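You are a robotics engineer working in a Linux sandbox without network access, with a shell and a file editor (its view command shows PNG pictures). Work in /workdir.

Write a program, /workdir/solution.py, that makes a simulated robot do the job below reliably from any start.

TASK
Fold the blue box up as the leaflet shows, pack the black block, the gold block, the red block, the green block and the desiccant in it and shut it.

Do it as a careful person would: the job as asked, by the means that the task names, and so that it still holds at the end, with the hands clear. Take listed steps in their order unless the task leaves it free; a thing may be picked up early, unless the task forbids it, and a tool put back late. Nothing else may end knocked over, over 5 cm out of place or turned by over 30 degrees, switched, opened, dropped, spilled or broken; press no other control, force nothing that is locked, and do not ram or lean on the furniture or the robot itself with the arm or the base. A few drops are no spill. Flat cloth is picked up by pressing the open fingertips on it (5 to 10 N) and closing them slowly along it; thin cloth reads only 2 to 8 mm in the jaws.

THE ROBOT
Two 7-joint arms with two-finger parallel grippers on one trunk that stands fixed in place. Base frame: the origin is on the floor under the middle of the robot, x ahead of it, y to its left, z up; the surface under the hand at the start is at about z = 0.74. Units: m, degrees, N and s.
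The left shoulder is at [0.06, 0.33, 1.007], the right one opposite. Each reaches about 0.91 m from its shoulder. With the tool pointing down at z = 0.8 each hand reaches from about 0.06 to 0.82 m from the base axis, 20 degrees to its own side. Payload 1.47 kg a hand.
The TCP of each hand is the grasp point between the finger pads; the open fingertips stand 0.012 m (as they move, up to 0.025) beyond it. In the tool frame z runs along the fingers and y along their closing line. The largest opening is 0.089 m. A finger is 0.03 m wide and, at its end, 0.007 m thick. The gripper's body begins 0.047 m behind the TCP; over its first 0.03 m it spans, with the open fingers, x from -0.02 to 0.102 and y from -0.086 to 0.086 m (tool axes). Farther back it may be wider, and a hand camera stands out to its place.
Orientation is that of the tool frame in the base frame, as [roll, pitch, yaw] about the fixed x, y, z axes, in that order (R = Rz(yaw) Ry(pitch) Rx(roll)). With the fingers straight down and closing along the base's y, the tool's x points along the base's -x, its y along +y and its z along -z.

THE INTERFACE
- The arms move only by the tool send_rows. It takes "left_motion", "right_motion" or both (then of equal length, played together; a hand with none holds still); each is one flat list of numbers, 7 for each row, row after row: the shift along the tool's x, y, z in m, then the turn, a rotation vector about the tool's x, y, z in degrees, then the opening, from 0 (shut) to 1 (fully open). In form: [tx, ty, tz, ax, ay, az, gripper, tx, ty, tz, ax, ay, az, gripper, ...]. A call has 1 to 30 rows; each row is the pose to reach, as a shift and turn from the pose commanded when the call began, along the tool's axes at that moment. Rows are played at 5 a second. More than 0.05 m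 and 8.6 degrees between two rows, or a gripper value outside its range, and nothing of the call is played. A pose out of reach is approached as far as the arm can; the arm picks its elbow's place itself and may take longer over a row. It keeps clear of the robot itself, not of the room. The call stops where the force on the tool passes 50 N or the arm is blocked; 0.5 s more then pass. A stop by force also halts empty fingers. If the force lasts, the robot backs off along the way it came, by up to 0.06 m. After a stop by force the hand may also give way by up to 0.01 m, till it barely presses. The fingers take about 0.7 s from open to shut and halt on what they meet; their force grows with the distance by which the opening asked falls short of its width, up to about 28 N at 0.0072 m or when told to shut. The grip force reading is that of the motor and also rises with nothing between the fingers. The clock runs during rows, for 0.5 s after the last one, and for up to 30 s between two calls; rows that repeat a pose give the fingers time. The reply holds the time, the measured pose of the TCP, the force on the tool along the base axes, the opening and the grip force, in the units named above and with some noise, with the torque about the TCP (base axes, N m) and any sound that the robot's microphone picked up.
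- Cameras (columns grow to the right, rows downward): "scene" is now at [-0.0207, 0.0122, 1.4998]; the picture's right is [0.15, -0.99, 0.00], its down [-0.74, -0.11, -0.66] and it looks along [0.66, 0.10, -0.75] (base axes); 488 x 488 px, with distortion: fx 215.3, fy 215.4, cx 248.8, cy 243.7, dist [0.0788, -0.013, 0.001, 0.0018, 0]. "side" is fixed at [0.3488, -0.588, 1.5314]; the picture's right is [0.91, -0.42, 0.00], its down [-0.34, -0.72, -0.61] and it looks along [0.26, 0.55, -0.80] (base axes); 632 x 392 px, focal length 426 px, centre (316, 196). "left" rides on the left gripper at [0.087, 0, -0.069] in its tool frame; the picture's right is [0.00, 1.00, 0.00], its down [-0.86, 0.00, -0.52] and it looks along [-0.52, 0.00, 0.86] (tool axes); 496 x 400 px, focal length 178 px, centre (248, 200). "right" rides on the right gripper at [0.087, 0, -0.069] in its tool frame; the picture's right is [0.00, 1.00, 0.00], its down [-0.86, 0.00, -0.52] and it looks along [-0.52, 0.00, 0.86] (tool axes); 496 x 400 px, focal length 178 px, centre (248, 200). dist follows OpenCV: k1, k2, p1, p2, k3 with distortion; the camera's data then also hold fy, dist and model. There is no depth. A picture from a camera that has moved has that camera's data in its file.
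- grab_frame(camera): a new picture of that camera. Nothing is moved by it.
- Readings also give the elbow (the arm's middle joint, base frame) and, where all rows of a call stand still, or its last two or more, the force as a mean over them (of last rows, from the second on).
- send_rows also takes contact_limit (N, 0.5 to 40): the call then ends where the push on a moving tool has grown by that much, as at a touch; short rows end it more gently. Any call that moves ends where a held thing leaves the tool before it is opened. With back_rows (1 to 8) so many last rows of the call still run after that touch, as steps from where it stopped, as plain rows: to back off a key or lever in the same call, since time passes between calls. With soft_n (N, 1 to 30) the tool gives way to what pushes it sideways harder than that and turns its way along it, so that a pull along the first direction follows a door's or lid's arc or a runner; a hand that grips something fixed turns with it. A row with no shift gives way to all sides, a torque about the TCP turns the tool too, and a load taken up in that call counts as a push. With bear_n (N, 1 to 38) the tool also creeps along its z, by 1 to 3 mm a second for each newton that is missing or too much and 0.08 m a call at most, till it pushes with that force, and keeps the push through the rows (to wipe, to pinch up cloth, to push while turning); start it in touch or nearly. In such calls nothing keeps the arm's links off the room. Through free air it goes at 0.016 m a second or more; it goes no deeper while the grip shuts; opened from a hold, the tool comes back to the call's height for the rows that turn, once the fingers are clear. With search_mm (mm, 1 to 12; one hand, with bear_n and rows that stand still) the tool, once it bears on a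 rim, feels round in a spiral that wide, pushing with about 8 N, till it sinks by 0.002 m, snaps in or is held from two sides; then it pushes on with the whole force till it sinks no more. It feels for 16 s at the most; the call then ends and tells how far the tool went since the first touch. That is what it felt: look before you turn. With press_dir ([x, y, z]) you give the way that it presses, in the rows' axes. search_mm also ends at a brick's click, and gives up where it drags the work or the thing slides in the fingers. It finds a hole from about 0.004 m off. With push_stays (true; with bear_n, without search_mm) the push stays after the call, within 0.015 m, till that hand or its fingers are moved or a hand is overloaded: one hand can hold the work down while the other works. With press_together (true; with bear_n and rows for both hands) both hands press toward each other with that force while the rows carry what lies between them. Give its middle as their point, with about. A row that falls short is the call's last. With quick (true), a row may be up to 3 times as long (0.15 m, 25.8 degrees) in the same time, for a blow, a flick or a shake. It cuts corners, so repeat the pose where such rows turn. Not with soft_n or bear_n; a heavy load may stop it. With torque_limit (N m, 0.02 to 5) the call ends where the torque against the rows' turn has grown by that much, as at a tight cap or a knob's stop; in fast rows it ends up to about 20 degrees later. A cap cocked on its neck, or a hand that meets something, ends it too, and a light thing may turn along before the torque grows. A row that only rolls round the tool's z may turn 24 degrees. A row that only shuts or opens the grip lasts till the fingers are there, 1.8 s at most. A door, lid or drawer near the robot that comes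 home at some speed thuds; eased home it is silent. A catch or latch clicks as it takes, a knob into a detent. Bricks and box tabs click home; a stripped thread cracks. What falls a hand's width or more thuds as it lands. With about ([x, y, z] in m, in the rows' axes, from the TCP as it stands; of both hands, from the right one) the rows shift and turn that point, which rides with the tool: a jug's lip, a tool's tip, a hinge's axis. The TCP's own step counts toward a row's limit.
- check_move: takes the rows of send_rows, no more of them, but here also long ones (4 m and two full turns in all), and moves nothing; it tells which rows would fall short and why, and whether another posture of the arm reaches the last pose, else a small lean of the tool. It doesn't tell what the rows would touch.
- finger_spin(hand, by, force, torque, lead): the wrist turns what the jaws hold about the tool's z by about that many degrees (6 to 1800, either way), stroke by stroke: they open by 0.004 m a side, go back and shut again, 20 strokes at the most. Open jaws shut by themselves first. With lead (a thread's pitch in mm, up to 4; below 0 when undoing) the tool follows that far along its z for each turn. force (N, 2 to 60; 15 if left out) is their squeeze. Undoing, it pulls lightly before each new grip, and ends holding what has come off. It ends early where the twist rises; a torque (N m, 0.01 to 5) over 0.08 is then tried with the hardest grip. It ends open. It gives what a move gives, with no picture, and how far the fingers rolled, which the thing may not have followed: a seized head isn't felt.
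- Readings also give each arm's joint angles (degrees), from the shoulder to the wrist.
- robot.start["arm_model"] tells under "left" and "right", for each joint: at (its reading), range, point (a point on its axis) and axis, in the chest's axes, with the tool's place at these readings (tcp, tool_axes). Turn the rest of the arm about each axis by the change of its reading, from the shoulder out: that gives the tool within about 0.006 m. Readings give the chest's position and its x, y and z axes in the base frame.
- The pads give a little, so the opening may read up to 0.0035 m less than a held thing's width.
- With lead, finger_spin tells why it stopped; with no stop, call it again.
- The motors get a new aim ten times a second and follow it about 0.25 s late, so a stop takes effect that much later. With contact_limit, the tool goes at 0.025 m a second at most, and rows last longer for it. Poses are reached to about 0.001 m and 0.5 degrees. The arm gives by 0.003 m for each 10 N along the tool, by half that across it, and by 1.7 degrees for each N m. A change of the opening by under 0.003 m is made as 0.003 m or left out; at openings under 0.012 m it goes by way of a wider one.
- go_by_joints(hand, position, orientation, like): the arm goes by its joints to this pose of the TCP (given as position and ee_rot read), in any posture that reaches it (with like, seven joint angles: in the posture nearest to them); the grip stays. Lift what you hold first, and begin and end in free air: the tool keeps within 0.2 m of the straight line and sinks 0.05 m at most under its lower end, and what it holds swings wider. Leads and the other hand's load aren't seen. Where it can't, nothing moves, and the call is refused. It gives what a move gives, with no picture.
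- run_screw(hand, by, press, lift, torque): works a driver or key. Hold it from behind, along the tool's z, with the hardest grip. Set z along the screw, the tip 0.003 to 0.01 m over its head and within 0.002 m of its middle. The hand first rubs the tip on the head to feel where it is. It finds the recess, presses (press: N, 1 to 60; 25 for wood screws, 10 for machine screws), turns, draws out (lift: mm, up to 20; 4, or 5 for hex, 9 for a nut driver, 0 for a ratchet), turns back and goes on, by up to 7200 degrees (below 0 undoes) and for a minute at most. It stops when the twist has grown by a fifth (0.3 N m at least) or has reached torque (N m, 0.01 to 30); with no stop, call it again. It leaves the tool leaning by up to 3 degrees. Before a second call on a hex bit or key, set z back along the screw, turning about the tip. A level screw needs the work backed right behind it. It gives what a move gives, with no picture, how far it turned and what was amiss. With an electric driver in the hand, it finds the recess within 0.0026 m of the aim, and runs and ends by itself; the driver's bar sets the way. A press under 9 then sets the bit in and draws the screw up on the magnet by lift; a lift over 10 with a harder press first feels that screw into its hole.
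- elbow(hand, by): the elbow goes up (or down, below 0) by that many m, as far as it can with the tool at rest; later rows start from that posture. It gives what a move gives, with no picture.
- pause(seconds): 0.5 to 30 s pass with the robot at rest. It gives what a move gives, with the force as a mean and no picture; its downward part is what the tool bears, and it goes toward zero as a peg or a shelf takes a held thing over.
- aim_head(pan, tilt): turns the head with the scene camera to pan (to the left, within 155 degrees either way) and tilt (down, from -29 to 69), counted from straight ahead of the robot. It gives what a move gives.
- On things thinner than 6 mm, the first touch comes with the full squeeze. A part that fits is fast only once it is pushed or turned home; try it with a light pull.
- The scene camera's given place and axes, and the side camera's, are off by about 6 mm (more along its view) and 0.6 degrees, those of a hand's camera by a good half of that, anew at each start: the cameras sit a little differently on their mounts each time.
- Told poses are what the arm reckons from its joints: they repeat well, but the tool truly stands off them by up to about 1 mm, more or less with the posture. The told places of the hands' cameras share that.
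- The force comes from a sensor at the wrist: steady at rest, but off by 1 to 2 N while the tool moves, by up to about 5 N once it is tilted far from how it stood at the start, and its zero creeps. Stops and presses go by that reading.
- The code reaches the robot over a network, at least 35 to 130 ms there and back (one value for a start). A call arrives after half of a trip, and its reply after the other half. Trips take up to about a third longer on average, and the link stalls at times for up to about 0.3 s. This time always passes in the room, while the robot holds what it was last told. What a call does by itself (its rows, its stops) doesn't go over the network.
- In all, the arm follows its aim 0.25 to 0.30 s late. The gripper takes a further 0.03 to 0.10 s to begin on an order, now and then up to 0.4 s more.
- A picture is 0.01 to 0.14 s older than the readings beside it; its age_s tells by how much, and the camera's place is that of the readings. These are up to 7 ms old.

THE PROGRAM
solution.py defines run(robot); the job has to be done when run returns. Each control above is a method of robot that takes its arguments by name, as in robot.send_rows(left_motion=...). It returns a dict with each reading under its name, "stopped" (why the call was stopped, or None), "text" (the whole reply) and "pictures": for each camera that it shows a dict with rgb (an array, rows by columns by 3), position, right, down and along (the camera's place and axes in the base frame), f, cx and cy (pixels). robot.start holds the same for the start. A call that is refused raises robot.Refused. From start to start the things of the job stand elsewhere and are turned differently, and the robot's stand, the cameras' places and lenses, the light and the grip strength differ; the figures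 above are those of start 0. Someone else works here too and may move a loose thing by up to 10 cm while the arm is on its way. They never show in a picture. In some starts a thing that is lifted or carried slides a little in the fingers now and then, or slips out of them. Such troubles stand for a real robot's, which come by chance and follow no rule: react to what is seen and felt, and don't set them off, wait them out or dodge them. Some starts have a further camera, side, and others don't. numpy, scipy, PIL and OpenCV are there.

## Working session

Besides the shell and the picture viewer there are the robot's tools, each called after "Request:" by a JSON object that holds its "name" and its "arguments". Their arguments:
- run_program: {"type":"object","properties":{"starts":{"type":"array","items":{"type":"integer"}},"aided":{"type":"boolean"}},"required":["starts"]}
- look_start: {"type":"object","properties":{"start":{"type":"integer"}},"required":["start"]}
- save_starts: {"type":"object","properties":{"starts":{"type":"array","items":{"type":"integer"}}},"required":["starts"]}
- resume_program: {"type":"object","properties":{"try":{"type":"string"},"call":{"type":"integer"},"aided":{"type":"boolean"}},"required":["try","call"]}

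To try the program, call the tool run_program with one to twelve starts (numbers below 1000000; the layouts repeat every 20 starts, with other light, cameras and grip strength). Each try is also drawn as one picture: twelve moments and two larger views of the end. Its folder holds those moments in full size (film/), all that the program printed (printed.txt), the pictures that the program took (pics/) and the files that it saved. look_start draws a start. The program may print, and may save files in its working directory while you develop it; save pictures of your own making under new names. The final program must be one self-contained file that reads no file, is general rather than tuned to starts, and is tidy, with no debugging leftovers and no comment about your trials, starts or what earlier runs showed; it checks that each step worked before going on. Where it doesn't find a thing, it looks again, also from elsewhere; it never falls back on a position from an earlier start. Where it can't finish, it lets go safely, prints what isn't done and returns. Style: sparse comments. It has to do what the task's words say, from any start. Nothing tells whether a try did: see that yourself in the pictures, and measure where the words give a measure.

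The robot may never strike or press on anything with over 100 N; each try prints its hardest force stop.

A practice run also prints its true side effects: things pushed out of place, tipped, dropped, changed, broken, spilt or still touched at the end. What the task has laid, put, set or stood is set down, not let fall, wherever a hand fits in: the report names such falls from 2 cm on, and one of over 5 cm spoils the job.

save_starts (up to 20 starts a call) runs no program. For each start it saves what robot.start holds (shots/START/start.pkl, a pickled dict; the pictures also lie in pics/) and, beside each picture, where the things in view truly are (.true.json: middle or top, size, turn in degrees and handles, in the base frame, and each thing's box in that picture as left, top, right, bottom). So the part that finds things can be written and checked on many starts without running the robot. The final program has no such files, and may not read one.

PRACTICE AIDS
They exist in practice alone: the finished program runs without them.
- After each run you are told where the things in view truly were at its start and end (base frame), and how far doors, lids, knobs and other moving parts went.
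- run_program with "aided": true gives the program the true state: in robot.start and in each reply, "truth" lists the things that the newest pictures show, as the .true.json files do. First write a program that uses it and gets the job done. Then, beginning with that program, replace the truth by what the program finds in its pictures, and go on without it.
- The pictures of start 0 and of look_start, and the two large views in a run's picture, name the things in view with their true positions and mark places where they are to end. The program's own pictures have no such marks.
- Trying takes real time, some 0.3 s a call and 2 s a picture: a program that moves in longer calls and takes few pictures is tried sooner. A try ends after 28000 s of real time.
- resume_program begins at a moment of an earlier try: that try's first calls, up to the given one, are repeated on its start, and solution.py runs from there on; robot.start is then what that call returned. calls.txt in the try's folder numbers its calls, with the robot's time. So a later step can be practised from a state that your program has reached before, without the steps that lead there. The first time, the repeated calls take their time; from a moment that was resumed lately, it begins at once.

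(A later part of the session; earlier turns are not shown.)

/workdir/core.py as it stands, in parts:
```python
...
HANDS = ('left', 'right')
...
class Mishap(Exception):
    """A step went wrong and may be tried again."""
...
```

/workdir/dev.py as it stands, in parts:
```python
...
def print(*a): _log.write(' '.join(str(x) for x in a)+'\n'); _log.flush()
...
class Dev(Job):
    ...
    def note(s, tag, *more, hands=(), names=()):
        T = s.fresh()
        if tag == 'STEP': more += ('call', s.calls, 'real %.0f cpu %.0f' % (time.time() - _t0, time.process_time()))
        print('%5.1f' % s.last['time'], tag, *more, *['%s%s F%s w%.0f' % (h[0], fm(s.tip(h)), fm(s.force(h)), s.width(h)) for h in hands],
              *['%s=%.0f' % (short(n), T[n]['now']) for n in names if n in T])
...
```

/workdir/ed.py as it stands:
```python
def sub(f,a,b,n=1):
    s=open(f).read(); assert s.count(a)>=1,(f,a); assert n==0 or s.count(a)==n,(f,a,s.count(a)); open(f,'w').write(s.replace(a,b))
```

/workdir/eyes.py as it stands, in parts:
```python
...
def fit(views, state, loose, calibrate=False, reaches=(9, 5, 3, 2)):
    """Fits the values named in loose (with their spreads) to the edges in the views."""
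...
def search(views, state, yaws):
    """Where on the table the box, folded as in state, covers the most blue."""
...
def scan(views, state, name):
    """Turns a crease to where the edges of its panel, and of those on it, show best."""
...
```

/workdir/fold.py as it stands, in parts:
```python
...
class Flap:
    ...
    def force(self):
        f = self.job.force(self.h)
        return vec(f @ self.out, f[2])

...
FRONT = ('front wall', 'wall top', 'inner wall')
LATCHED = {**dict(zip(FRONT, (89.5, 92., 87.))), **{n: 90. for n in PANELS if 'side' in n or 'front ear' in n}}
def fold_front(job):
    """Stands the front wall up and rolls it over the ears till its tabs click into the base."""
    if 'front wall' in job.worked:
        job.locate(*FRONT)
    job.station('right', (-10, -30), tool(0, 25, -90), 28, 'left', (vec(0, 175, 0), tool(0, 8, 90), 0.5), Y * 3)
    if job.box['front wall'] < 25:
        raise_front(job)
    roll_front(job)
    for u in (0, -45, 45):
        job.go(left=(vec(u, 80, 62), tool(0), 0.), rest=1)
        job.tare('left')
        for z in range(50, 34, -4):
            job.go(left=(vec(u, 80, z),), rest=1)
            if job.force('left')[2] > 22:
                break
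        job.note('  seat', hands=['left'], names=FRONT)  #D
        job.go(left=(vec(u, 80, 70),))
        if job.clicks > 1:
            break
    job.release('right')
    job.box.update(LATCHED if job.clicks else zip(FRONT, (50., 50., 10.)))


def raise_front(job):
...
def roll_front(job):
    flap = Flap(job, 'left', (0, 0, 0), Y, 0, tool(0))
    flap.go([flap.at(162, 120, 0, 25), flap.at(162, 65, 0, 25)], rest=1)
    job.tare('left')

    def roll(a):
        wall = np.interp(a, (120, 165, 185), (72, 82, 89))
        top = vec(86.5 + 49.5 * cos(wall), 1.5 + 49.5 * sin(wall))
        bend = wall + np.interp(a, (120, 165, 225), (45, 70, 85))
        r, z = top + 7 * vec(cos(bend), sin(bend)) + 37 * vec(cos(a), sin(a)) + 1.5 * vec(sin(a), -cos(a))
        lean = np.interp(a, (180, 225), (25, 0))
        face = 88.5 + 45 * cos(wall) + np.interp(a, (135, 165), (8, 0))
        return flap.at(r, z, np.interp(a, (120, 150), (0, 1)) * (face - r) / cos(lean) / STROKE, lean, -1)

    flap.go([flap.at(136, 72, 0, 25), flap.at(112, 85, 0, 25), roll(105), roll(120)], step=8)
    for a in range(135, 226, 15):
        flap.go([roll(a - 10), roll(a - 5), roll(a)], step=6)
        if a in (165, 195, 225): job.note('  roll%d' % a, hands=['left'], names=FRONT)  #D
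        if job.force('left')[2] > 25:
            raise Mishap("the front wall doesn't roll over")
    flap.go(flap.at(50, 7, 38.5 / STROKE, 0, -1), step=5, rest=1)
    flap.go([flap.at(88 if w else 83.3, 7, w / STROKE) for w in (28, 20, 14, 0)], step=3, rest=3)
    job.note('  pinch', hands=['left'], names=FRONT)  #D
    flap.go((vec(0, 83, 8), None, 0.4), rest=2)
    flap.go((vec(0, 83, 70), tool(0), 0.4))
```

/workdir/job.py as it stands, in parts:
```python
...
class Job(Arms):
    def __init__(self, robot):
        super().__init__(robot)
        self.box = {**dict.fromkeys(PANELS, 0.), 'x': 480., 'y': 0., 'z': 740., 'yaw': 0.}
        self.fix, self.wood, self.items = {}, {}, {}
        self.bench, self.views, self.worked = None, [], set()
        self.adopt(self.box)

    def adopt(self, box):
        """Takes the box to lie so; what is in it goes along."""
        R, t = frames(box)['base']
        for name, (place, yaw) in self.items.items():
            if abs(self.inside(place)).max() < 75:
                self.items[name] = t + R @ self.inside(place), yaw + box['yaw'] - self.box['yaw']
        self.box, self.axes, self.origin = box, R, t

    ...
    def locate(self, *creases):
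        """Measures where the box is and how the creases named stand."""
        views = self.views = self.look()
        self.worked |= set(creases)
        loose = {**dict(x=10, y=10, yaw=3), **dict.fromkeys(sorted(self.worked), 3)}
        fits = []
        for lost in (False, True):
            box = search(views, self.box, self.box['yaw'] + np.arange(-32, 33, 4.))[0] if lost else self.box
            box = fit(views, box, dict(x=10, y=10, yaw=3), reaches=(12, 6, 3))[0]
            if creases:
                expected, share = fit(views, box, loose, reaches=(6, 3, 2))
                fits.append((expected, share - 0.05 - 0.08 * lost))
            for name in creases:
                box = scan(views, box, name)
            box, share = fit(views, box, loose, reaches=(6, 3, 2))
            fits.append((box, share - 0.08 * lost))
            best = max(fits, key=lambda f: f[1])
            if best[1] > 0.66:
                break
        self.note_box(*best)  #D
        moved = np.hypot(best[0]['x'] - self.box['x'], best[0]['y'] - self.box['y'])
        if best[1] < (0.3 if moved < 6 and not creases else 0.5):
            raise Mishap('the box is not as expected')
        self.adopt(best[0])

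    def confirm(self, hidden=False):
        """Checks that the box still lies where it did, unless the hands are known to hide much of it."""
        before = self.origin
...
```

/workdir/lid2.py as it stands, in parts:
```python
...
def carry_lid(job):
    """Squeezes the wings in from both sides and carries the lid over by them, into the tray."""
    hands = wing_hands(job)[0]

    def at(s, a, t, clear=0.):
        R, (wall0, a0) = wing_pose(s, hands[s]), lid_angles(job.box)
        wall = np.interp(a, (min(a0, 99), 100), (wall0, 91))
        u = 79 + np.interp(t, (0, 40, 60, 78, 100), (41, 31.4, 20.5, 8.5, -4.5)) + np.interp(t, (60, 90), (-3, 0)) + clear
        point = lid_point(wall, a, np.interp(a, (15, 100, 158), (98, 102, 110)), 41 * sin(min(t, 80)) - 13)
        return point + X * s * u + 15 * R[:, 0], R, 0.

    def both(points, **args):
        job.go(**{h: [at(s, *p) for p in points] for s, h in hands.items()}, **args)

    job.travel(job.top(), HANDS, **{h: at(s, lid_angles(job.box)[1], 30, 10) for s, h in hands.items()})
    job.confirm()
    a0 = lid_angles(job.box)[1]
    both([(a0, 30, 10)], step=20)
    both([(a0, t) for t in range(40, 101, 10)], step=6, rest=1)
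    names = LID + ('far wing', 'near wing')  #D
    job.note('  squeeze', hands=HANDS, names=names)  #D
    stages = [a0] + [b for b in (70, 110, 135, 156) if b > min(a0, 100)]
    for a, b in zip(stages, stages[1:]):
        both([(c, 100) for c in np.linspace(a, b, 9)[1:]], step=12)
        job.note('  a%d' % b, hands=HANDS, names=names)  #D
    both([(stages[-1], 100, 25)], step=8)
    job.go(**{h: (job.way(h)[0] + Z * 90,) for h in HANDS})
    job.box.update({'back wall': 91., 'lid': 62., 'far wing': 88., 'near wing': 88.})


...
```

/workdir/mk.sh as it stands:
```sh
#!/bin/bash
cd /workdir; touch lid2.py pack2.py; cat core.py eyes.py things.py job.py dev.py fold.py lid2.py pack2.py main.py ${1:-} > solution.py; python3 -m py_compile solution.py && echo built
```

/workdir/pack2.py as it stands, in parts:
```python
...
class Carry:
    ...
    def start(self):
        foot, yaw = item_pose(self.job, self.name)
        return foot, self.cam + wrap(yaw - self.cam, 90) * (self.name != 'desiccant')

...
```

```bash
cd /workdir && python3 - <<'P'
from ed import sub
sub('job.py', """        self.fix, self.wood, self.items = {}, {}, {}
""", """        self.fix, self.wood, self.items, self.maybe = {}, {}, {}, {}
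""")
sub('job.py', '''        """Measures where the box is and how the creases named stand."""
''', '''        """Measures where the box is and how the creases named stand; maybe tells how a step cut short may have left them."""
''')
sub('job.py', """            box = search(views, self.box, self.box['yaw'] + np.arange(-32, 33, 4.))[0] if lost else self.box
            box = fit(views, box, dict(x=10, y=10, yaw=3), reaches=(12, 6, 3))[0]
            if creases:
                expected, share = fit(views, box, loose, reaches=(6, 3, 2))
                fits.append((expected, share - 0.05 - 0.08 * lost))
            for name in creases:
                box = scan(views, box, name)
            box, share = fit(views, box, loose, reaches=(6, 3, 2))
            fits.append((box, share - 0.08 * lost))
""", """            for box in [self.box, {**self.box, **self.maybe}][:1 + bool(self.maybe)]:
                if lost:
                    box = search(views, box, box['yaw'] + np.arange(-32, 33, 4.))[0]
                box = fit(views, box, dict(x=10, y=10, yaw=3), reaches=(12, 6, 3))[0]
                if creases:
                    expected, share = fit(views, box, loose, reaches=(6, 3, 2))
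                    fits.append((expected, share - 0.05 - 0.08 * lost))
                for name in creases:
                    box = scan(views, box, name)
                box, share = fit(views, box, loose, reaches=(6, 3, 2))
                fits.append((box, share - 0.08 * lost))
""")
sub('job.py', """        self.adopt(best[0])

""", """        self.adopt(best[0])
        self.maybe = {}

""")
sub('lid2.py', """    stages = [a0] + [b for b in (70, 110, 135, 156) if b > min(a0, 100)]
""", """    over = {'back wall': 91., 'lid': 62., 'far wing': 88., 'near wing': 88.}
    job.maybe = over
    stages = [a0] + [b for b in (70, 110, 135, 156) if b > min(a0, 100)]
""")
sub('lid2.py', """    job.box.update({'back wall': 91., 'lid': 62., 'far wing': 88., 'near wing': 88.})
""", """    job.box.update(over)
""")
sub('fold.py', """        raise_front(job)
    roll_front(job)
""", """        raise_front(job)
    job.maybe = LATCHED
    roll_front(job)
""")
P
grep -n "maybe" *.py | grep -v solution; ls runs | tail -30; cat runs/063_start12861/calls.txt | sed -n 505,540p | cut -c1-150
```

```text
fold.py:240:    job.maybe = LATCHED
job.py:9:        self.fix, self.wood, self.items, self.maybe = {}, {}, {}, {}
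job.py:92:        """Measures where the box is and how the creases named stand; maybe tells how a step cut short may have left them."""
job.py:98:            for box in [self.box, {**self.box, **self.maybe}][:1 + bool(self.maybe)]:
job.py:117:        self.maybe = {}
lid2.py:143:    job.maybe = over
061_start16
061_start18
061_start19
061_start3
061_start6
061_start7
061_start8
062_start0
062_start12
062_start13
062_start15
062_start17
062_start2
062_start4
062_start5
062_start6
062_start9
063_start12861
063_start274462
063_start318829
063_start455733
063_start48126
063_start57012
063_start6177
063_start640580
063_start735215
063_start83399
063_start902344
063_start991505
064_start12861
505 804.7 s grab_frame
506 805.8 s send_rows
507 807.8 s send_rows
508 809.2 s go_by_joints
509 814.8 s send_rows
510 817.6 s send_rows
511 817.8 s grab_frame
512 817.9 s grab_frame
513 820.4 s send_rows
514 823.7 s send_rows
515 827.5 s send_rows
516 831.0 s send_rows
517 833.3 s send_rows
518 837.0 s send_rows
519 838.5 s send_rows
520 840.2 s send_rows
521 841.0 s send_rows
522 843.8 s send_rows
523 843.9 s grab_frame
524 844.1 s grab_frame
525 848.8 s send_rows
526 854.2 s send_rows
527 855.3 s send_rows
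528 855.4 s grab_frame
529 855.6 s grab_frame
530 860.3 s send_rows
531 864.0 s send_rows
532 864.1 s grab_frame
533 864.2 s grab_frame
534 868.9 s send_rows
535 872.3 s send_rows
536 872.5 s grab_frame
537 872.6 s grab_frame
538 879.9 s send_rows
```

```bash
cd /workdir && python3 - <<'P'
from ed import sub
sub('lid2.py', """        job.note('  a%d' % b, hands=HANDS, names=names)  #D
    both([(stages[-1], 100, 25)], step=8)
""", """        job.note('  a%d' % b, hands=HANDS, names=names)  #D
        job.cut('lid%d' % b)  #D
    both([(stages[-1], 100, 25)], step=8)
""")
sub('fold.py', """    job.note('  pinch', hands=['left'], names=FRONT)  #D
""", """    job.note('  pinch', hands=['left'], names=FRONT)  #D
    job.cut('pinch')  #D
""")
sub('fold.py', """        if job.force('left')[2] > 25:
""", """        job.cut('roll%d' % a)  #D
        if job.force('left')[2] > 25:
""")
open('dev.py','a').write("    def cut(s, tag): pass\n")
open('cuts.py','w').write('''

class Cutting(Dev):
    def __init__(s, robot):
        super().__init__(robot); s.cuts = None
    def cut(s, tag):
        if s.cuts is None:
            rng = np.random.default_rng(int(1e4 * sum(abs(x) for x in s.robot.start['left_position'] + s.robot.start['right_position'])) + 3)
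            s.cuts = {str(rng.choice(['roll165', 'roll210', 'pinch'])), str(rng.choice(['lid70', 'lid110', 'lid135', 'lid156', 'lid156']))}
            print('CUTS', s.cuts)
        if tag in s.cuts:
            s.cuts.remove(tag); print('FAULT cut', tag); raise Mishap('cut')
Dev = Cutting
''')
P
./mk.sh cuts.py; cat sm.py
```

```text
built
import sys,glob,re
pat=sys.argv[2] if len(sys.argv)>2 else None
for d in sorted(glob.glob('runs/%s*'%sys.argv[1])):
    L=open(d+'/log.txt').read().split('\n'); print('==',d)
    steps=[l for l in L if 'STEP' in l]; seen=set()
    for l in L:
        m=re.search(r'STEP (.*) call',l)
        if m:
            if m.group(1) in seen: print('  AGAIN',l)
            seen.add(m.group(1)); continue
        if pat and re.search(pat,l): print(l[:190]); continue
        if '!!' in l and not re.search('held thing left|click',l): print(l[:210])
        elif l and not re.match(r' *\d|  ',l) or 'REFUSED' in l: print(l[:190])
        elif ' box ' in l:
            m=re.search(r'\] (\d\.\d\d) (?:\[(\S+) (\S+) (\S+)\])?',l)
            if float(m.group(1))<0.62 or m.group(2) and max(abs(float(m.group(2))),abs(float(m.group(3))))>3: print(l[:150])
    print('  last:',steps[-1] if steps else '')
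    p=open(d+'/printed.txt').read().strip()
    if p: print(p[-600:])
```

Request:
{"name": "run_program", "arguments": {"starts": [1,16,5,17,36,12861,3,8], "aided": true}}

```text
start 1: the program ran to its end; ended at 628 s after 415 calls; force stops 0; side effects: none; picture: runs/065_start1/film.png
truly, at the start (base frame, m): blue box middle [0.372, 0.158, 0.741], turned 178.0 degrees; black block middle [0.627, 0.39, 0.758], turned -79.0 degrees; blue box inside top [0.372, 0.156, 0.743], turned 178.0 degrees; gold block middle [0.587, 0.058, 0.758], turned -169.0 degrees; red block middle [0.538, 0.341, 0.758], turned -128.0 degrees; green block middle [0.584, -0.019, 0.758], turned -177.0 degrees; desiccant middle [0.578, -0.096, 0.754], turned -42.0 degrees; blue box inner wall middle [0.378, 0.324, 0.741], turned to 0.0 degrees (shut 90.0, open 0.0); blue box left lid wing middle [0.46, -0.066, 0.741], turned to 0.0 degrees (shut 90.0, open 0.0); folded orange shirt middle [0.425, 0.638, 0.769], turned -89.0 degrees; blue box wall top middle [0.377, 0.297, 0.741], turned to -0.0 degrees (shut 90.0, open 0.0); blue box left front ear middle [0.482, 0.266, 0.741], turned to -0.0 degrees (shut 90.0, open 0.0); blue box lid middle [0.365, -0.06, 0.741], turned to 0.0 degrees (shut 90.0, open 0.0); blue box front wall middle [0.376, 0.269, 0.741], turned to -0.0 degrees (shut 90.0, open 0.0); folded orange shirt middle [0.432, 0.641, 0.749], turned -91.0 degrees; blue box left back ear middle [0.474, 0.043, 0.741], turned to 0.0 degrees (shut 90.0, open 0.0)
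truly, at the end (base frame, m): blue box middle [0.383, 0.054, 0.741], turned 180.0 degrees; black block middle [0.627, 0.39, 0.758], turned -79.0 degrees; blue box inside top [0.383, 0.052, 0.743], turned 180.0 degrees; gold block middle [0.587, 0.058, 0.758], turned -169.0 degrees; red block middle [0.538, 0.341, 0.758], turned -128.0 degrees; green block middle [0.584, -0.019, 0.758], turned -177.0 degrees; desiccant middle [0.578, -0.096, 0.754], turned -42.0 degrees; blue box inner wall middle [0.383, 0.182, 0.797], turned to 1.9 degrees (shut 90.0, open 0.0); blue box wall top middle [0.383, 0.183, 0.769], turned to 61.1 degrees (shut 90.0, open 0.0); blue box left front ear middle [0.438, 0.143, 0.768], turned to 77.1 degrees (shut 90.0, open 0.0); blue box right front ear middle [0.327, 0.144, 0.769], turned to 76.6 degrees (shut 90.0, open 0.0); blue box front wall middle [0.383, 0.162, 0.754], turned to 29.7 degrees (shut 90.0, open 0.0); blue box right back ear middle [0.326, -0.028, 0.769], turned to 93.0 degrees (shut 90.0, open 0.0); blue box left back ear middle [0.439, -0.028, 0.768], turned to 93.6 degrees (shut 90.0, open 0.0); blue box lid middle [0.382, -0.164, 0.742], turned to -0.1 degrees (shut 90.0, open 0.0); blue box back wall middle [0.383, -0.058, 0.742], turned to 0.1 degrees (shut 90.0, open 0.0)
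truly, parts that move: blue box inner wall turns from 90 (shut) to 0 (open) degrees: 0 at the start, -9.3 to 15 on the way, 1.9 at the end; blue box left lid wing turns from 90 (shut) to 0 (open) degrees: 0 at the start, 0 to 0 on the way, 0 at the end; blue box wall top turns from 90 (shut) to 0 (open) degrees: -0 at the start, -0 to 116.9 on the way, 61.1 at the end; blue box left front ear turns from 90 (shut) to 0 (open) degrees: -0 at the start, -33.8 to 138.4 on the way, 77.1 at the end; blue box lid turns from 90 (shut) to 0 (open) degrees: 0 at the start, -0.3 to 0 on the way, -0.1 at the end; blue box front wall turns from 90 (shut) to 0 (open) degrees: -0 at the start, -0.1 to 90.2 on the way, 29.7 at the end; blue box left back ear turns from 90 (shut) to 0 (open) degrees: 0 at the start, -33.7 to 163.8 on the way, 93.6 at the end; blue box lid flap turns from 90 (shut) to 0 (open) degrees: 0 at the start, 0 to 0 on the way, 0 at the end

start 16: the program ran to its end; ended at 612 s after 429 calls; force stops 0; side effects: none; picture: runs/065_start16/film.png
truly, at the start (base frame, m): blue box middle [0.417, 0.09, 0.741], turned 170.0 degrees; black block middle [0.786, 0.303, 0.758], turned -126.0 degrees; blue box inside top [0.417, 0.089, 0.743], turned 170.0 degrees; gold block middle [0.619, 0.245, 0.758], turned 72.0 degrees; red block middle [0.644, 0.173, 0.758], turned 107.0 degrees; green block middle [0.628, -0.026, 0.758], turned -62.0 degrees; desiccant middle [0.558, -0.171, 0.754], turned -13.0 degrees; blue box left lid wing middle [0.472, -0.144, 0.741], turned to 0.0 degrees (shut 90.0, open 0.0); blue box lid middle [0.378, -0.123, 0.741], turned to 0.0 degrees (shut 90.0, open 0.0); blue box left back ear middle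 [0.502, -0.038, 0.741], turned to 0.0 degrees (shut 90.0, open 0.0); blue box back wall middle [0.397, -0.019, 0.741], turned to -0.0 degrees (shut 90.0, open 0.0); blue box lid flap middle [0.36, -0.223, 0.741], turned to 0.0 degrees (shut 90.0, open 0.0); blue box wall top middle [0.442, 0.227, 0.741], turned to -0.0 degrees (shut 90.0, open 0.0); blue box front wall middle [0.437, 0.2, 0.741], turned to -0.0 degrees (shut 90.0, open 0.0); blue box inner wall middle [0.447, 0.254, 0.741], turned to 0.0 degrees (shut 90.0, open 0.0); blue box right front ear middle [0.333, 0.22, 0.741], turned to -0.0 degrees (shut 90.0, open 0.0)
truly, at the end (base frame, m): blue box middle [0.4, 0.006, 0.741], turned -180.0 degrees; black block middle [0.786, 0.303, 0.758], turned -126.0 degrees; blue box inside top [0.4, 0.004, 0.743], turned -180.0 degrees; gold block middle [0.619, 0.245, 0.758], turned 72.0 degrees; red block middle [0.644, 0.173, 0.758], turned 107.0 degrees; green block middle [0.628, -0.026, 0.758], turned -62.0 degrees; desiccant middle [0.558, -0.171, 0.754], turned -13.0 degrees; blue box inner wall middle [0.4, 0.136, 0.8], turned to 1.8 degrees (shut 90.0, open 0.0); blue box wall top middle [0.4, 0.133, 0.773], turned to 49.1 degrees (shut 90.0, open 0.0); blue box left front ear middle [0.456, 0.096, 0.769], turned to 77.0 degrees (shut 90.0, open 0.0); blue box right front ear middle [0.344, 0.096, 0.769], turned to 76.3 degrees (shut 90.0, open 0.0); blue box front wall middle [0.4, 0.113, 0.755], turned to 34.2 degrees (shut 90.0, open 0.0); blue box left back ear middle [0.457, -0.076, 0.769], turned to 92.4 degrees (shut 90.0, open 0.0); blue box right back ear middle [0.343, -0.076, 0.769], turned to 93.0 degrees (shut 90.0, open 0.0); blue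 box lid middle [0.4, -0.211, 0.742], turned to -0.1 degrees (shut 90.0, open 0.0); blue box back wall middle [0.4, -0.105, 0.742], turned to 0.1 degrees (shut 90.0, open 0.0)
truly, parts that move: blue box left lid wing turns from 90 (shut) to 0 (open) degrees: 0 at the start, 0 to 0.1 on the way, 0.1 at the end; blue box lid turns from 90 (shut) to 0 (open) degrees: 0 at the start, -0.2 to 0.1 on the way, -0.1 at the end; blue box left back ear turns from 90 (shut) to 0 (open) degrees: 0 at the start, -45.9 to 163.1 on the way, 92.4 at the end; blue box back wall turns from 90 (shut) to 0 (open) degrees: -0 at the start, -0.2 to 0.3 on the way, 0.1 at the end; blue box lid flap turns from 90 (shut) to 0 (open) degrees: 0 at the start, 0 to 0 on the way, 0 at the end; blue box wall top turns from 90 (shut) to 0 (open) degrees: -0 at the start, -0 to 105.4 on the way, 49.1 at the end; blue box front wall turns from 90 (shut) to 0 (open) degrees: -0 at the start, -0.1 to 86.2 on the way, 34.2 at the end; blue box inner wall turns from 90 (shut) to 0 (open) degrees: 0 at the start, -10.4 to 16 on the way, 1.8 at the end

start 5: the program ran to its end; ended at 978 s after 608 calls; force stops 0; side effects: none; picture: runs/065_start5/film.png
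truly, at the start (base frame, m): blue box middle [0.476, 0.2, 0.741], turned 166.0 degrees; black block middle [0.64, 0.052, 0.758], turned 158.0 degrees; blue box inside top [0.476, 0.199, 0.743], turned 166.0 degrees; gold block middle [0.628, 0.136, 0.758], turned -95.0 degrees; red block middle [0.659, 0.326, 0.758], turned 67.0 degrees; green block middle [0.644, -0.015, 0.758], turned -90.0 degrees; desiccant middle [0.615, -0.115, 0.754], turned 23.0 degrees; blue box right side middle [0.373, 0.225, 0.741], turned to 0.0 degrees (shut 90.0, open 0.0); blue box right front ear middle [0.399, 0.334, 0.741], turned to -0.0 degrees (shut 90.0, open 0.0); blue box front wall middle [0.502, 0.308, 0.741], turned to -0.0 degrees (shut 90.0, open 0.0); blue air plug middle [0.527, -0.506, 0.747], turned 90.0 degrees; green air line middle [0.406, -0.42, 0.743]; blue box right back ear middle [0.347, 0.117, 0.741], turned to 0.0 degrees (shut 90.0, open 0.0); blue box wall top middle [0.509, 0.336, 0.741], turned to -0.0 degrees (shut 90.0, open 0.0); green air plug middle [0.527, -0.444, 0.747], turned 90.0 degrees; blue box inner wall middle [0.515, 0.362, 0.741], turned to 0.0 degrees (shut 90.0, open 0.0)
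truly, at the end (base frame, m): blue box middle [0.437, 0.075, 0.741], turned 180.0 degrees; black block middle [0.478, 0.103, 0.761], turned 89.0 degrees; blue box inside top [0.437, 0.073, 0.743], turned 180.0 degrees; gold block middle [0.481, 0.034, 0.761], turned -91.0 degrees; red block middle [0.433, 0.103, 0.761], turned 89.0 degrees; green block middle [0.435, 0.035, 0.761], turned 179.0 degrees; desiccant middle [0.389, 0.07, 0.757], turned 23.0 degrees; blue box wall top middle [0.438, 0.158, 0.79], turned to 93.6 degrees (shut 90.0, open 0.0); blue box front wall middle [0.438, 0.162, 0.766], turned to 89.4 degrees (shut 90.0, open 0.0); blue box lid flap middle [0.438, 0.151, 0.767], turned to 89.6 degrees (shut 90.0, open 0.0); blue box inner wall middle [0.438, 0.154, 0.766], turned to 85.6 degrees (shut 90.0, open 0.0); blue box left front ear middle [0.49, 0.158, 0.766], turned to 89.6 degrees (shut 90.0, open 0.0); blue box right front ear middle [0.386, 0.159, 0.766], turned to 89.6 degrees (shut 90.0, open 0.0); blue box lid middle [0.437, 0.07, 0.789], turned to 90.7 degrees (shut 90.0, open 0.0); blue box back wall middle [0.437, -0.012, 0.766], turned to 90.6 degrees (shut 90.0, open 0.0); blue box left back ear middle [0.491, -0.008, 0.766], turned to 92.2 degrees (shut 90.0, open 0.0)
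truly, parts that move: blue box right side turns from 90 (shut) to 0 (open) degrees: 0 at the start, 0 to 150.1 on the way, 89.7 at the end; blue box right front ear turns from 90 (shut) to 0 (open) degrees: -0 at the start, -41.8 to 142.4 on the way, 89.6 at the end; blue box front wall turns from 90 (shut) to 0 (open) degrees: -0 at the start, -0.1 to 90.6 on the way, 89.4 at the end; blue box right back ear turns from 90 (shut) to 0 (open) degrees: 0 at the start, -41.8 to 166 on the way, 95.6 at the end; blue box wall top turns from 90 (shut) to 0 (open) degrees: -0 at the start, -0 to 97.4 on the way, 93.6 at the end; blue box inner wall turns from 90 (shut) to 0 (open) degrees: 0 at the start, -10.4 to 108.9 on the way, 85.6 at the end; blue box left front ear turns from 90 (shut) to 0 (open) degrees: -0 at the start, -44.5 to 137.7 on the way, 89.6 at the end; blue box left side turns from 90 (shut) to 0 (open) degrees: 0 at the start, 0 to 151 on the way, 89.8 at the end

start 17: the program ran to its end; ended at 596 s after 414 calls; force stops 0; side effects: none; picture: runs/065_start17/film.png
truly, at the start (base frame, m): blue box middle [0.594, 0.075, 0.741], turned 164.0 degrees; black block middle [0.801, 0.211, 0.758], turned -161.0 degrees; blue box inside top [0.593, 0.073, 0.743], turned 164.0 degrees; gold block middle [0.792, 0.107, 0.758], turned -112.0 degrees; red block middle [0.793, 0.009, 0.758], turned 72.0 degrees; green block middle [0.789, -0.062, 0.758], turned -73.0 degrees; desiccant middle [0.779, -0.177, 0.754], turned 34.0 degrees; blue box right lid wing middle [0.44, -0.11, 0.741], turned to 0.0 degrees (shut 90.0, open 0.0); blue box lid flap middle [0.504, -0.231, 0.741], turned to 0.0 degrees (shut 90.0, open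 0.0); blue box lid middle [0.533, -0.134, 0.741], turned to 0.0 degrees (shut 90.0, open 0.0); blue box right front ear middle [0.523, 0.213, 0.741], turned to -0.0 degrees (shut 90.0, open 0.0); blue box right side middle [0.492, 0.105, 0.741], turned to 0.0 degrees (shut 90.0, open 0.0); blue box right back ear middle [0.461, -0.002, 0.741], turned to 0.0 degrees (shut 90.0, open 0.0); blue box left lid wing middle [0.624, -0.163, 0.741], turned to 0.0 degrees (shut 90.0, open 0.0); blue box back wall middle [0.562, -0.032, 0.741], turned to -0.0 degrees (shut 90.0, open 0.0); blue box front wall middle [0.625, 0.182, 0.741], turned to -0.0 degrees (shut 90.0, open 0.0)
truly, at the end (base frame, m): blue box middle [0.539, -0.077, 0.741], turned -180.0 degrees; black block middle [0.801, 0.211, 0.758], turned -161.0 degrees; blue box inside top [0.539, -0.079, 0.743], turned -180.0 degrees; gold block middle [0.792, 0.107, 0.758], turned -112.0 degrees; red block middle [0.793, 0.009, 0.758], turned 72.0 degrees; green block middle [0.789, -0.062, 0.758], turned -73.0 degrees; desiccant middle [0.779, -0.177, 0.754], turned 34.0 degrees; blue box inner wall middle [0.538, 0.053, 0.799], turned to 4.0 degrees (shut 90.0, open 0.0); blue box wall top middle [0.538, 0.051, 0.771], turned to 51.0 degrees (shut 90.0, open 0.0); blue box left front ear middle [0.593, 0.012, 0.768], turned to 78.1 degrees (shut 90.0, open 0.0); blue box right front ear middle [0.483, 0.012, 0.769], turned to 77.7 degrees (shut 90.0, open 0.0); blue box front wall middle [0.538, 0.03, 0.755], turned to 32.1 degrees (shut 90.0, open 0.0); blue box left back ear middle [0.595, -0.159, 0.768], turned to 92.5 degrees (shut 90.0, open 0.0); blue box right back ear middle [0.483, -0.159, 0.768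], turned to 92.7 degrees (shut 90.0, open 0.0); blue box lid middle [0.54, -0.295, 0.742], turned to -0.2 degrees (shut 90.0, open 0.0); blue box back wall middle [0.539, -0.189, 0.742], turned to 0.2 degrees (shut 90.0, open 0.0)
truly, parts that move: blue box right lid wing turns from 90 (shut) to 0 (open) degrees: 0 at the start, 0 to 0 on the way, 0 at the end; blue box lid flap turns from 90 (shut) to 0 (open) degrees: 0 at the start, 0 to 0 on the way, 0 at the end; blue box lid turns from 90 (shut) to 0 (open) degrees: 0 at the start, -0.2 to 0 on the way, -0.2 at the end; blue box right front ear turns from 90 (shut) to 0 (open) degrees: -0 at the start, -27.4 to 141.6 on the way, 77.7 at the end; blue box right side turns from 90 (shut) to 0 (open) degrees: 0 at the start, -0.1 to 146 on the way, 84.7 at the end; blue box right back ear turns from 90 (shut) to 0 (open) degrees: 0 at the start, -27.3 to 163.1 on the way, 92.7 at the end; blue box left lid wing turns from 90 (shut) to 0 (open) degrees: 0 at the start, 0 to 0.1 on the way, 0.1 at the end; blue box back wall turns from 90 (shut) to 0 (open) degrees: -0 at the start, -0.1 to 0.3 on the way, 0.2 at the end

start 36: the program ran to its end; ended at 600 s after 390 calls; force stops 0; side effects: none; picture: runs/065_start36/film.png
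truly, at the start (base frame, m): blue box middle [0.417, 0.09, 0.741], turned 170.0 degrees; black block middle [0.786, 0.304, 0.758], turned -126.0 degrees; blue box inside top [0.417, 0.089, 0.743], turned 170.0 degrees; gold block middle [0.619, 0.245, 0.758], turned 72.0 degrees; red block middle [0.644, 0.173, 0.758], turned 107.0 degrees; green block middle [0.628, -0.026, 0.758], turned -62.0 degrees; desiccant middle [0.558, -0.171, 0.754], turned -13.0 degrees; blue box left lid wing middle [0.472, -0.144, 0.741], turned to 0.0 degrees (shut 90.0, open 0.0); blue box left back ear middle [0.502, -0.037, 0.741], turned to 0.0 degrees (shut 90.0, open 0.0); blue box lid middle [0.378, -0.123, 0.741], turned to 0.0 degrees (shut 90.0, open 0.0); blue box back wall middle [0.397, -0.019, 0.741], turned to -0.0 degrees (shut 90.0, open 0.0); blue box lid flap middle [0.36, -0.223, 0.741], turned to 0.0 degrees (shut 90.0, open 0.0); blue box right lid wing middle [0.283, -0.109, 0.741], turned to 0.0 degrees (shut 90.0, open 0.0); blue box left side middle [0.522, 0.071, 0.741], turned to 0.0 degrees (shut 90.0, open 0.0); blue box right back ear middle [0.293, 0.0, 0.741], turned to 0.0 degrees (shut 90.0, open 0.0); blue box right side middle [0.313, 0.109, 0.741], turned to 0.0 degrees (shut 90.0, open 0.0)
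truly, at the end (base frame, m): blue box middle [0.438, 0.154, 0.741], turned 180.0 degrees; black block middle [0.786, 0.304, 0.758], turned -126.0 degrees; blue box inside top [0.438, 0.152, 0.743], turned 180.0 degrees; gold block middle [0.619, 0.245, 0.758], turned 72.0 degrees; red block middle [0.644, 0.173, 0.758], turned 107.0 degrees; green block middle [0.628, -0.026, 0.758], turned -62.0 degrees; desiccant middle [0.558, -0.171, 0.754], turned -13.0 degrees; blue box inner wall middle [0.438, 0.272, 0.801], turned to 1.5 degrees (shut 90.0, open 0.0); blue box wall top middle [0.438, 0.279, 0.774], turned to 66.8 degrees (shut 90.0, open 0.0); blue box left front ear middle [0.495, 0.241, 0.77], turned to 80.5 degrees (shut 90.0, open 0.0); blue box left back ear middle [0.495, 0.071, 0.77], turned to 92.7 degrees (shut 90.0, open 0.0); blue box right front ear middle [0.383, 0.241, 0.768], turned to 81.9 degrees (shut 90.0, open 0.0); blue box right back ear middle [0.382, 0.072, 0.768], turned to 92.6 degrees (shut 90.0, open 0.0); blue box front wall middle [0.438, 0.26, 0.756], turned to 36.3 degrees (shut 90.0, open 0.0); blue box lid middle [0.437, -0.064, 0.742], turned to -0.1 degrees (shut 90.0, open 0.0); blue box back wall middle [0.438, 0.042, 0.742], turned to 0.1 degrees (shut 90.0, open 0.0)
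truly, parts that move: blue box left lid wing turns from 90 (shut) to 0 (open) degrees: 0 at the start, 0 to 0.1 on the way, 0.1 at the end; blue box left back ear turns from 90 (shut) to 0 (open) degrees: 0 at the start, -56.8 to 162.6 on the way, 92.7 at the end; blue box lid turns from 90 (shut) to 0 (open) degrees: 0 at the start, -0.2 to 0.1 on the way, -0.1 at the end; blue box back wall turns from 90 (shut) to 0 (open) degrees: -0 at the start, -0.2 to 0.2 on the way, 0.1 at the end; blue box lid flap turns from 90 (shut) to 0 (open) degrees: 0 at the start, 0 to 0 on the way, 0 at the end; blue box right lid wing turns from 90 (shut) to 0 (open) degrees: 0 at the start, 0 to 0 on the way, 0 at the end; blue box left side turns from 90 (shut) to 0 (open) degrees: 0 at the start, 0 to 154.4 on the way, 81.7 at the end; blue box right back ear turns from 90 (shut) to 0 (open) degrees: 0 at the start, -41.8 to 162.5 on the way, 92.6 at the end

start 12861: the program ran to its end; ended at 973 s after 596 calls; force stops 0; side effects: none; picture: runs/065_start12861/film.png
truly, at the start (base frame, m): blue box middle [0.372, 0.157, 0.741], turned 178.0 degrees; black block middle [0.628, 0.39, 0.758], turned -79.0 degrees; blue box inside top [0.372, 0.156, 0.743], turned 178.0 degrees; gold block middle [0.587, 0.058, 0.758], turned -169.0 degrees; red block middle [0.538, 0.341, 0.758], turned -128.0 degrees; green block middle [0.584, -0.02, 0.758], turned -177.0 degrees; desiccant middle [0.578, -0.097, 0.754], turned -42.0 degrees; blue box lid middle [0.365, -0.06, 0.741], turned to 0.0 degrees (shut 90.0, open 0.0); blue box inner wall middle [0.378, 0.324, 0.741], turned to 0.0 degrees (shut 90.0, open 0.0); blue box wall top middle [0.377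, 0.296, 0.741], turned to -0.0 degrees (shut 90.0, open 0.0); blue box left lid wing middle [0.46, -0.066, 0.741], turned to 0.0 degrees (shut 90.0, open 0.0); blue box back wall middle [0.368, 0.046, 0.741], turned to -0.0 degrees (shut 90.0, open 0.0); blue box left front ear middle [0.482, 0.266, 0.741], turned to -0.0 degrees (shut 90.0, open 0.0); blue box front wall middle [0.376, 0.269, 0.741], turned to -0.0 degrees (shut 90.0, open 0.0); blue box left back ear middle [0.474, 0.043, 0.741], turned to 0.0 degrees (shut 90.0, open 0.0); blue box right lid wing middle [0.268, -0.06, 0.741], turned to 0.0 degrees (shut 90.0, open 0.0)
truly, at the end (base frame, m): blue box middle [0.392, 0.051, 0.741], turned 180.0 degrees; black block middle [0.434, 0.082, 0.761], turned -90.0 degrees; blue box inside top [0.392, 0.049, 0.743], turned 180.0 degrees; gold block middle [0.436, 0.012, 0.761], turned 180.0 degrees; red block middle [0.388, 0.082, 0.761], turned -90.0 degrees; green block middle [0.39, 0.014, 0.761], turned -90.0 degrees; desiccant middle [0.336, 0.056, 0.757], turned -39.0 degrees; blue box wall top middle [0.392, 0.134, 0.791], turned to 80.2 degrees (shut 90.0, open 0.0); blue box front wall middle [0.392, 0.138, 0.766], turned to 89.5 degrees (shut 90.0, open 0.0); blue box inner wall middle [0.392, 0.131, 0.767], turned to 98.9 degrees (shut 90.0, open 0.0); blue box lid flap middle [0.392, 0.127, 0.766], turned to 89.5 degrees (shut 90.0, open 0.0); blue box left front ear middle [0.445, 0.134, 0.766], turned to 89.6 degrees (shut 90.0, open 0.0); blue box right front ear middle [0.34, 0.135, 0.766], turned to 89.6 degrees (shut 90.0, open 0.0); blue box lid middle [0.392, 0.046, 0.788], turned to 90.9 degrees (shut 90.0, open 0.0); blue box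 back wall middle [0.391, -0.035, 0.766], turned to 90.6 degrees (shut 90.0, open 0.0); blue box left back ear middle [0.446, -0.031, 0.766], turned to 93.5 degrees (shut 90.0, open 0.0)
truly, parts that move: blue box lid turns from 90 (shut) to 0 (open) degrees: 0 at the start, -0.2 to 90.9 on the way, 90.9 at the end; blue box inner wall turns from 90 (shut) to 0 (open) degrees: 0 at the start, -9.1 to 108.7 on the way, 98.9 at the end; blue box wall top turns from 90 (shut) to 0 (open) degrees: -0 at the start, -0 to 96.7 on the way, 80.2 at the end; blue box left lid wing turns from 90 (shut) to 0 (open) degrees: 0 at the start, -0.1 to 93.1 on the way, 87.8 at the end; blue box back wall turns from 90 (shut) to 0 (open) degrees: -0 at the start, -0.1 to 90.6 on the way, 90.6 at the end; blue box left front ear turns from 90 (shut) to 0 (open) degrees: -0 at the start, -44.3 to 139.9 on the way, 89.6 at the end; blue box front wall turns from 90 (shut) to 0 (open) degrees: -0 at the start, -0.1 to 89.9 on the way, 89.5 at the end; blue box left back ear turns from 90 (shut) to 0 (open) degrees: 0 at the start, -44.3 to 165.4 on the way, 93.5 at the end

start 3: the program ran to its end; ended at 920 s after 582 calls; force stops 0; side effects: none; picture: runs/065_start3/film.png
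truly, at the start (base frame, m): blue box middle [0.41, 0.049, 0.741], turned 157.0 degrees; black block middle [0.599, 0.31, 0.758], turned -54.0 degrees; blue box inside top [0.41, 0.047, 0.743], turned 157.0 degrees; gold block middle [0.586, 0.229, 0.758], turned 139.0 degrees; red block middle [0.638, -0.222, 0.758], turned 139.0 degrees; green block middle [0.593, -0.06, 0.758], turned -89.0 degrees; desiccant middle [0.583, 0.004, 0.754], turned -74.0 degrees; blue box left lid wing middle [0.412, -0.192, 0.741], turned to 0.0 degrees (shut 90.0, open 0.0); blue box left back ear middle [0.464, -0.095, 0.741], turned to 0.0 degrees (shut 90.0, open 0.0); blue box lid middle [0.325, -0.151, 0.741], turned to 0.0 degrees (shut 90.0, open 0.0); blue box back wall middle [0.367, -0.054, 0.741], turned to -0.0 degrees (shut 90.0, open 0.0); blue box left side middle [0.508, 0.007, 0.741], turned to 0.0 degrees (shut 90.0, open 0.0); blue box lid flap middle [0.285, -0.244, 0.741], turned to 0.0 degrees (shut 90.0, open 0.0); blue box right lid wing middle [0.235, -0.116, 0.741], turned to 0.0 degrees (shut 90.0, open 0.0); blue box right front ear middle [0.357, 0.194, 0.741], turned to -0.0 degrees (shut 90.0, open 0.0); blue box right back ear middle [0.269, -0.012, 0.741], turned to 0.0 degrees (shut 90.0, open 0.0)
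truly, at the end (base frame, m): blue box middle [0.396, 0.05, 0.741], turned -180.0 degrees; black block middle [0.437, 0.08, 0.761], turned -90.0 degrees; blue box inside top [0.396, 0.048, 0.743], turned -180.0 degrees; gold block middle [0.437, 0.011, 0.761], turned -180.0 degrees; red block middle [0.394, 0.08, 0.761], turned 90.0 degrees; green block middle [0.393, 0.011, 0.761], turned 180.0 degrees; desiccant middle [0.345, 0.045, 0.757], turned -74.0 degrees; blue box lid flap middle [0.397, -0.121, 0.931], turned to 87.1 degrees (shut 90.0, open 0.0); blue box lid middle [0.397, -0.107, 0.847], turned to 27.7 degrees (shut 90.0, open 0.0); blue box right lid wing middle [0.31, -0.094, 0.857], turned to 57.8 degrees (shut 90.0, open 0.0); blue box left lid wing middle [0.484, -0.094, 0.856], turned to 55.9 degrees (shut 90.0, open 0.0); blue box wall top middle [0.396, 0.134, 0.791], turned to 80.4 degrees (shut 90.0, open 0.0); blue box inner wall middle [0.396, 0.13, 0.767], turned to 98.6 degrees (shut 90.0, open 0.0); blue box front wall middle [0.396, 0.137, 0.766], turned to 89.5 degrees (shut 90.0, open 0.0); blue box right front ear middle [0.343, 0.133, 0.767], turned to 89.6 degrees (shut 90.0, open 0.0); blue box left front ear middle [0.449, 0.134, 0.766], turned to 89.6 degrees (shut 90.0, open 0.0)
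truly, parts that move: blue box left lid wing turns from 90 (shut) to 0 (open) degrees: 0 at the start, -0.1 to 96.5 on the way, 55.9 at the end; blue box left back ear turns from 90 (shut) to 0 (open) degrees: 0 at the start, -43.8 to 163.1 on the way, 91.5 at the end; blue box lid turns from 90 (shut) to 0 (open) degrees: 0 at the start, -0.2 to 61.5 on the way, 27.7 at the end; blue box back wall turns from 90 (shut) to 0 (open) degrees: -0 at the start, -0 to 82.2 on the way, 80.4 at the end; blue box left side turns from 90 (shut) to 0 (open) degrees: 0 at the start, 0 to 150.8 on the way, 89.1 at the end; blue box lid flap turns from 90 (shut) to 0 (open) degrees: 0 at the start, -5.3 to 150.8 on the way, 87.1 at the end; blue box right lid wing turns from 90 (shut) to 0 (open) degrees: 0 at the start, 0 to 99.5 on the way, 57.8 at the end; blue box right front ear turns from 90 (shut) to 0 (open) degrees: -0 at the start, -27.9 to 144.4 on the way, 89.6 at the end

start 8: the program ran to its end; ended at 889 s after 585 calls; force stops 0; side effects: none; picture: runs/065_start8/film.png
truly, at the start (base frame, m): blue box middle [0.415, 0.079, 0.741], turned 176.0 degrees; black block middle [0.72, 0.317, 0.758], turned -64.0 degrees; blue box inside top [0.415, 0.077, 0.743], turned 176.0 degrees; gold block middle [0.627, 0.192, 0.758], turned -97.0 degrees; red block middle [0.629, -0.072, 0.758], turned -167.0 degrees; green block middle [0.634, 0.087, 0.758], turned 10.0 degrees; desiccant middle [0.578, -0.148, 0.754], turned 82.0 degrees; blue box inner wall middle [0.428, 0.245, 0.741], turned to 0.0 degrees (shut 90.0, open 0.0); blue box wall top middle [0.426, 0.218, 0.741], turned to -0.0 degrees (shut 90.0, open 0.0); blue box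 front wall middle [0.424, 0.19, 0.741], turned to -0.0 degrees (shut 90.0, open 0.0); blue box left front ear middle [0.53, 0.183, 0.741], turned to -0.0 degrees (shut 90.0, open 0.0); blue box lid middle [0.399, -0.138, 0.741], turned to 0.0 degrees (shut 90.0, open 0.0); blue box left lid wing middle [0.494, -0.148, 0.741], turned to 0.0 degrees (shut 90.0, open 0.0); blue box lid flap middle [0.391, -0.239, 0.741], turned to 0.0 degrees (shut 90.0, open 0.0); blue box right front ear middle [0.318, 0.199, 0.741], turned to -0.0 degrees (shut 90.0, open 0.0); blue box back wall middle [0.407, -0.032, 0.741], turned to -0.0 degrees (shut 90.0, open 0.0)
truly, at the end (base frame, m): blue box middle [0.421, 0.072, 0.741], turned 175.0 degrees; black block middle [0.464, 0.098, 0.761], turned -5.0 degrees; blue box inside top [0.421, 0.07, 0.743], turned 175.0 degrees; gold block middle [0.459, 0.03, 0.761], turned -95.0 degrees; red block middle [0.42, 0.103, 0.761], turned 175.0 degrees; green block middle [0.415, 0.034, 0.761], turned 85.0 degrees; desiccant middle [0.373, 0.073, 0.757], turned 82.0 degrees; blue box wall top middle [0.428, 0.155, 0.79], turned to 93.5 degrees (shut 90.0, open 0.0); blue box front wall middle [0.428, 0.158, 0.766], turned to 89.4 degrees (shut 90.0, open 0.0); blue box lid flap middle [0.428, 0.148, 0.768], turned to 90.1 degrees (shut 90.0, open 0.0); blue box inner wall middle [0.428, 0.151, 0.766], turned to 85.6 degrees (shut 90.0, open 0.0); blue box left front ear middle [0.48, 0.15, 0.766], turned to 89.6 degrees (shut 90.0, open 0.0); blue box right front ear middle [0.376, 0.16, 0.766], turned to 89.6 degrees (shut 90.0, open 0.0); blue box lid middle [0.42, 0.067, 0.789], turned to 90.3 degrees (shut 90.0, open 0.0); blue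 box back wall middle [0.413, -0.014, 0.766], turned to 90.5 degrees (shut 90.0, open 0.0); blue box left back ear middle [0.467, -0.015, 0.766], turned to 92.6 degrees (shut 90.0, open 0.0)
truly, parts that move: blue box inner wall turns from 90 (shut) to 0 (open) degrees: 0 at the start, -9.7 to 108.8 on the way, 85.6 at the end; blue box wall top turns from 90 (shut) to 0 (open) degrees: -0 at the start, -0 to 97.6 on the way, 93.5 at the end; blue box front wall turns from 90 (shut) to 0 (open) degrees: -0 at the start, -0.1 to 90.6 on the way, 89.4 at the end; blue box left front ear turns from 90 (shut) to 0 (open) degrees: -0 at the start, -50 to 140.5 on the way, 89.6 at the end; blue box lid turns from 90 (shut) to 0 (open) degrees: 0 at the start, -0.3 to 90.3 on the way, 90.3 at the end; blue box left lid wing turns from 90 (shut) to 0 (open) degrees: 0 at the start, 0 to 93.7 on the way, 87.8 at the end; blue box lid flap turns from 90 (shut) to 0 (open) degrees: 0 at the start, -5.3 to 149.6 on the way, 90.1 at the end; blue box right front ear turns from 90 (shut) to 0 (open) degrees: -0 at the start, -28.4 to 142.2 on the way, 89.6 at the end
```

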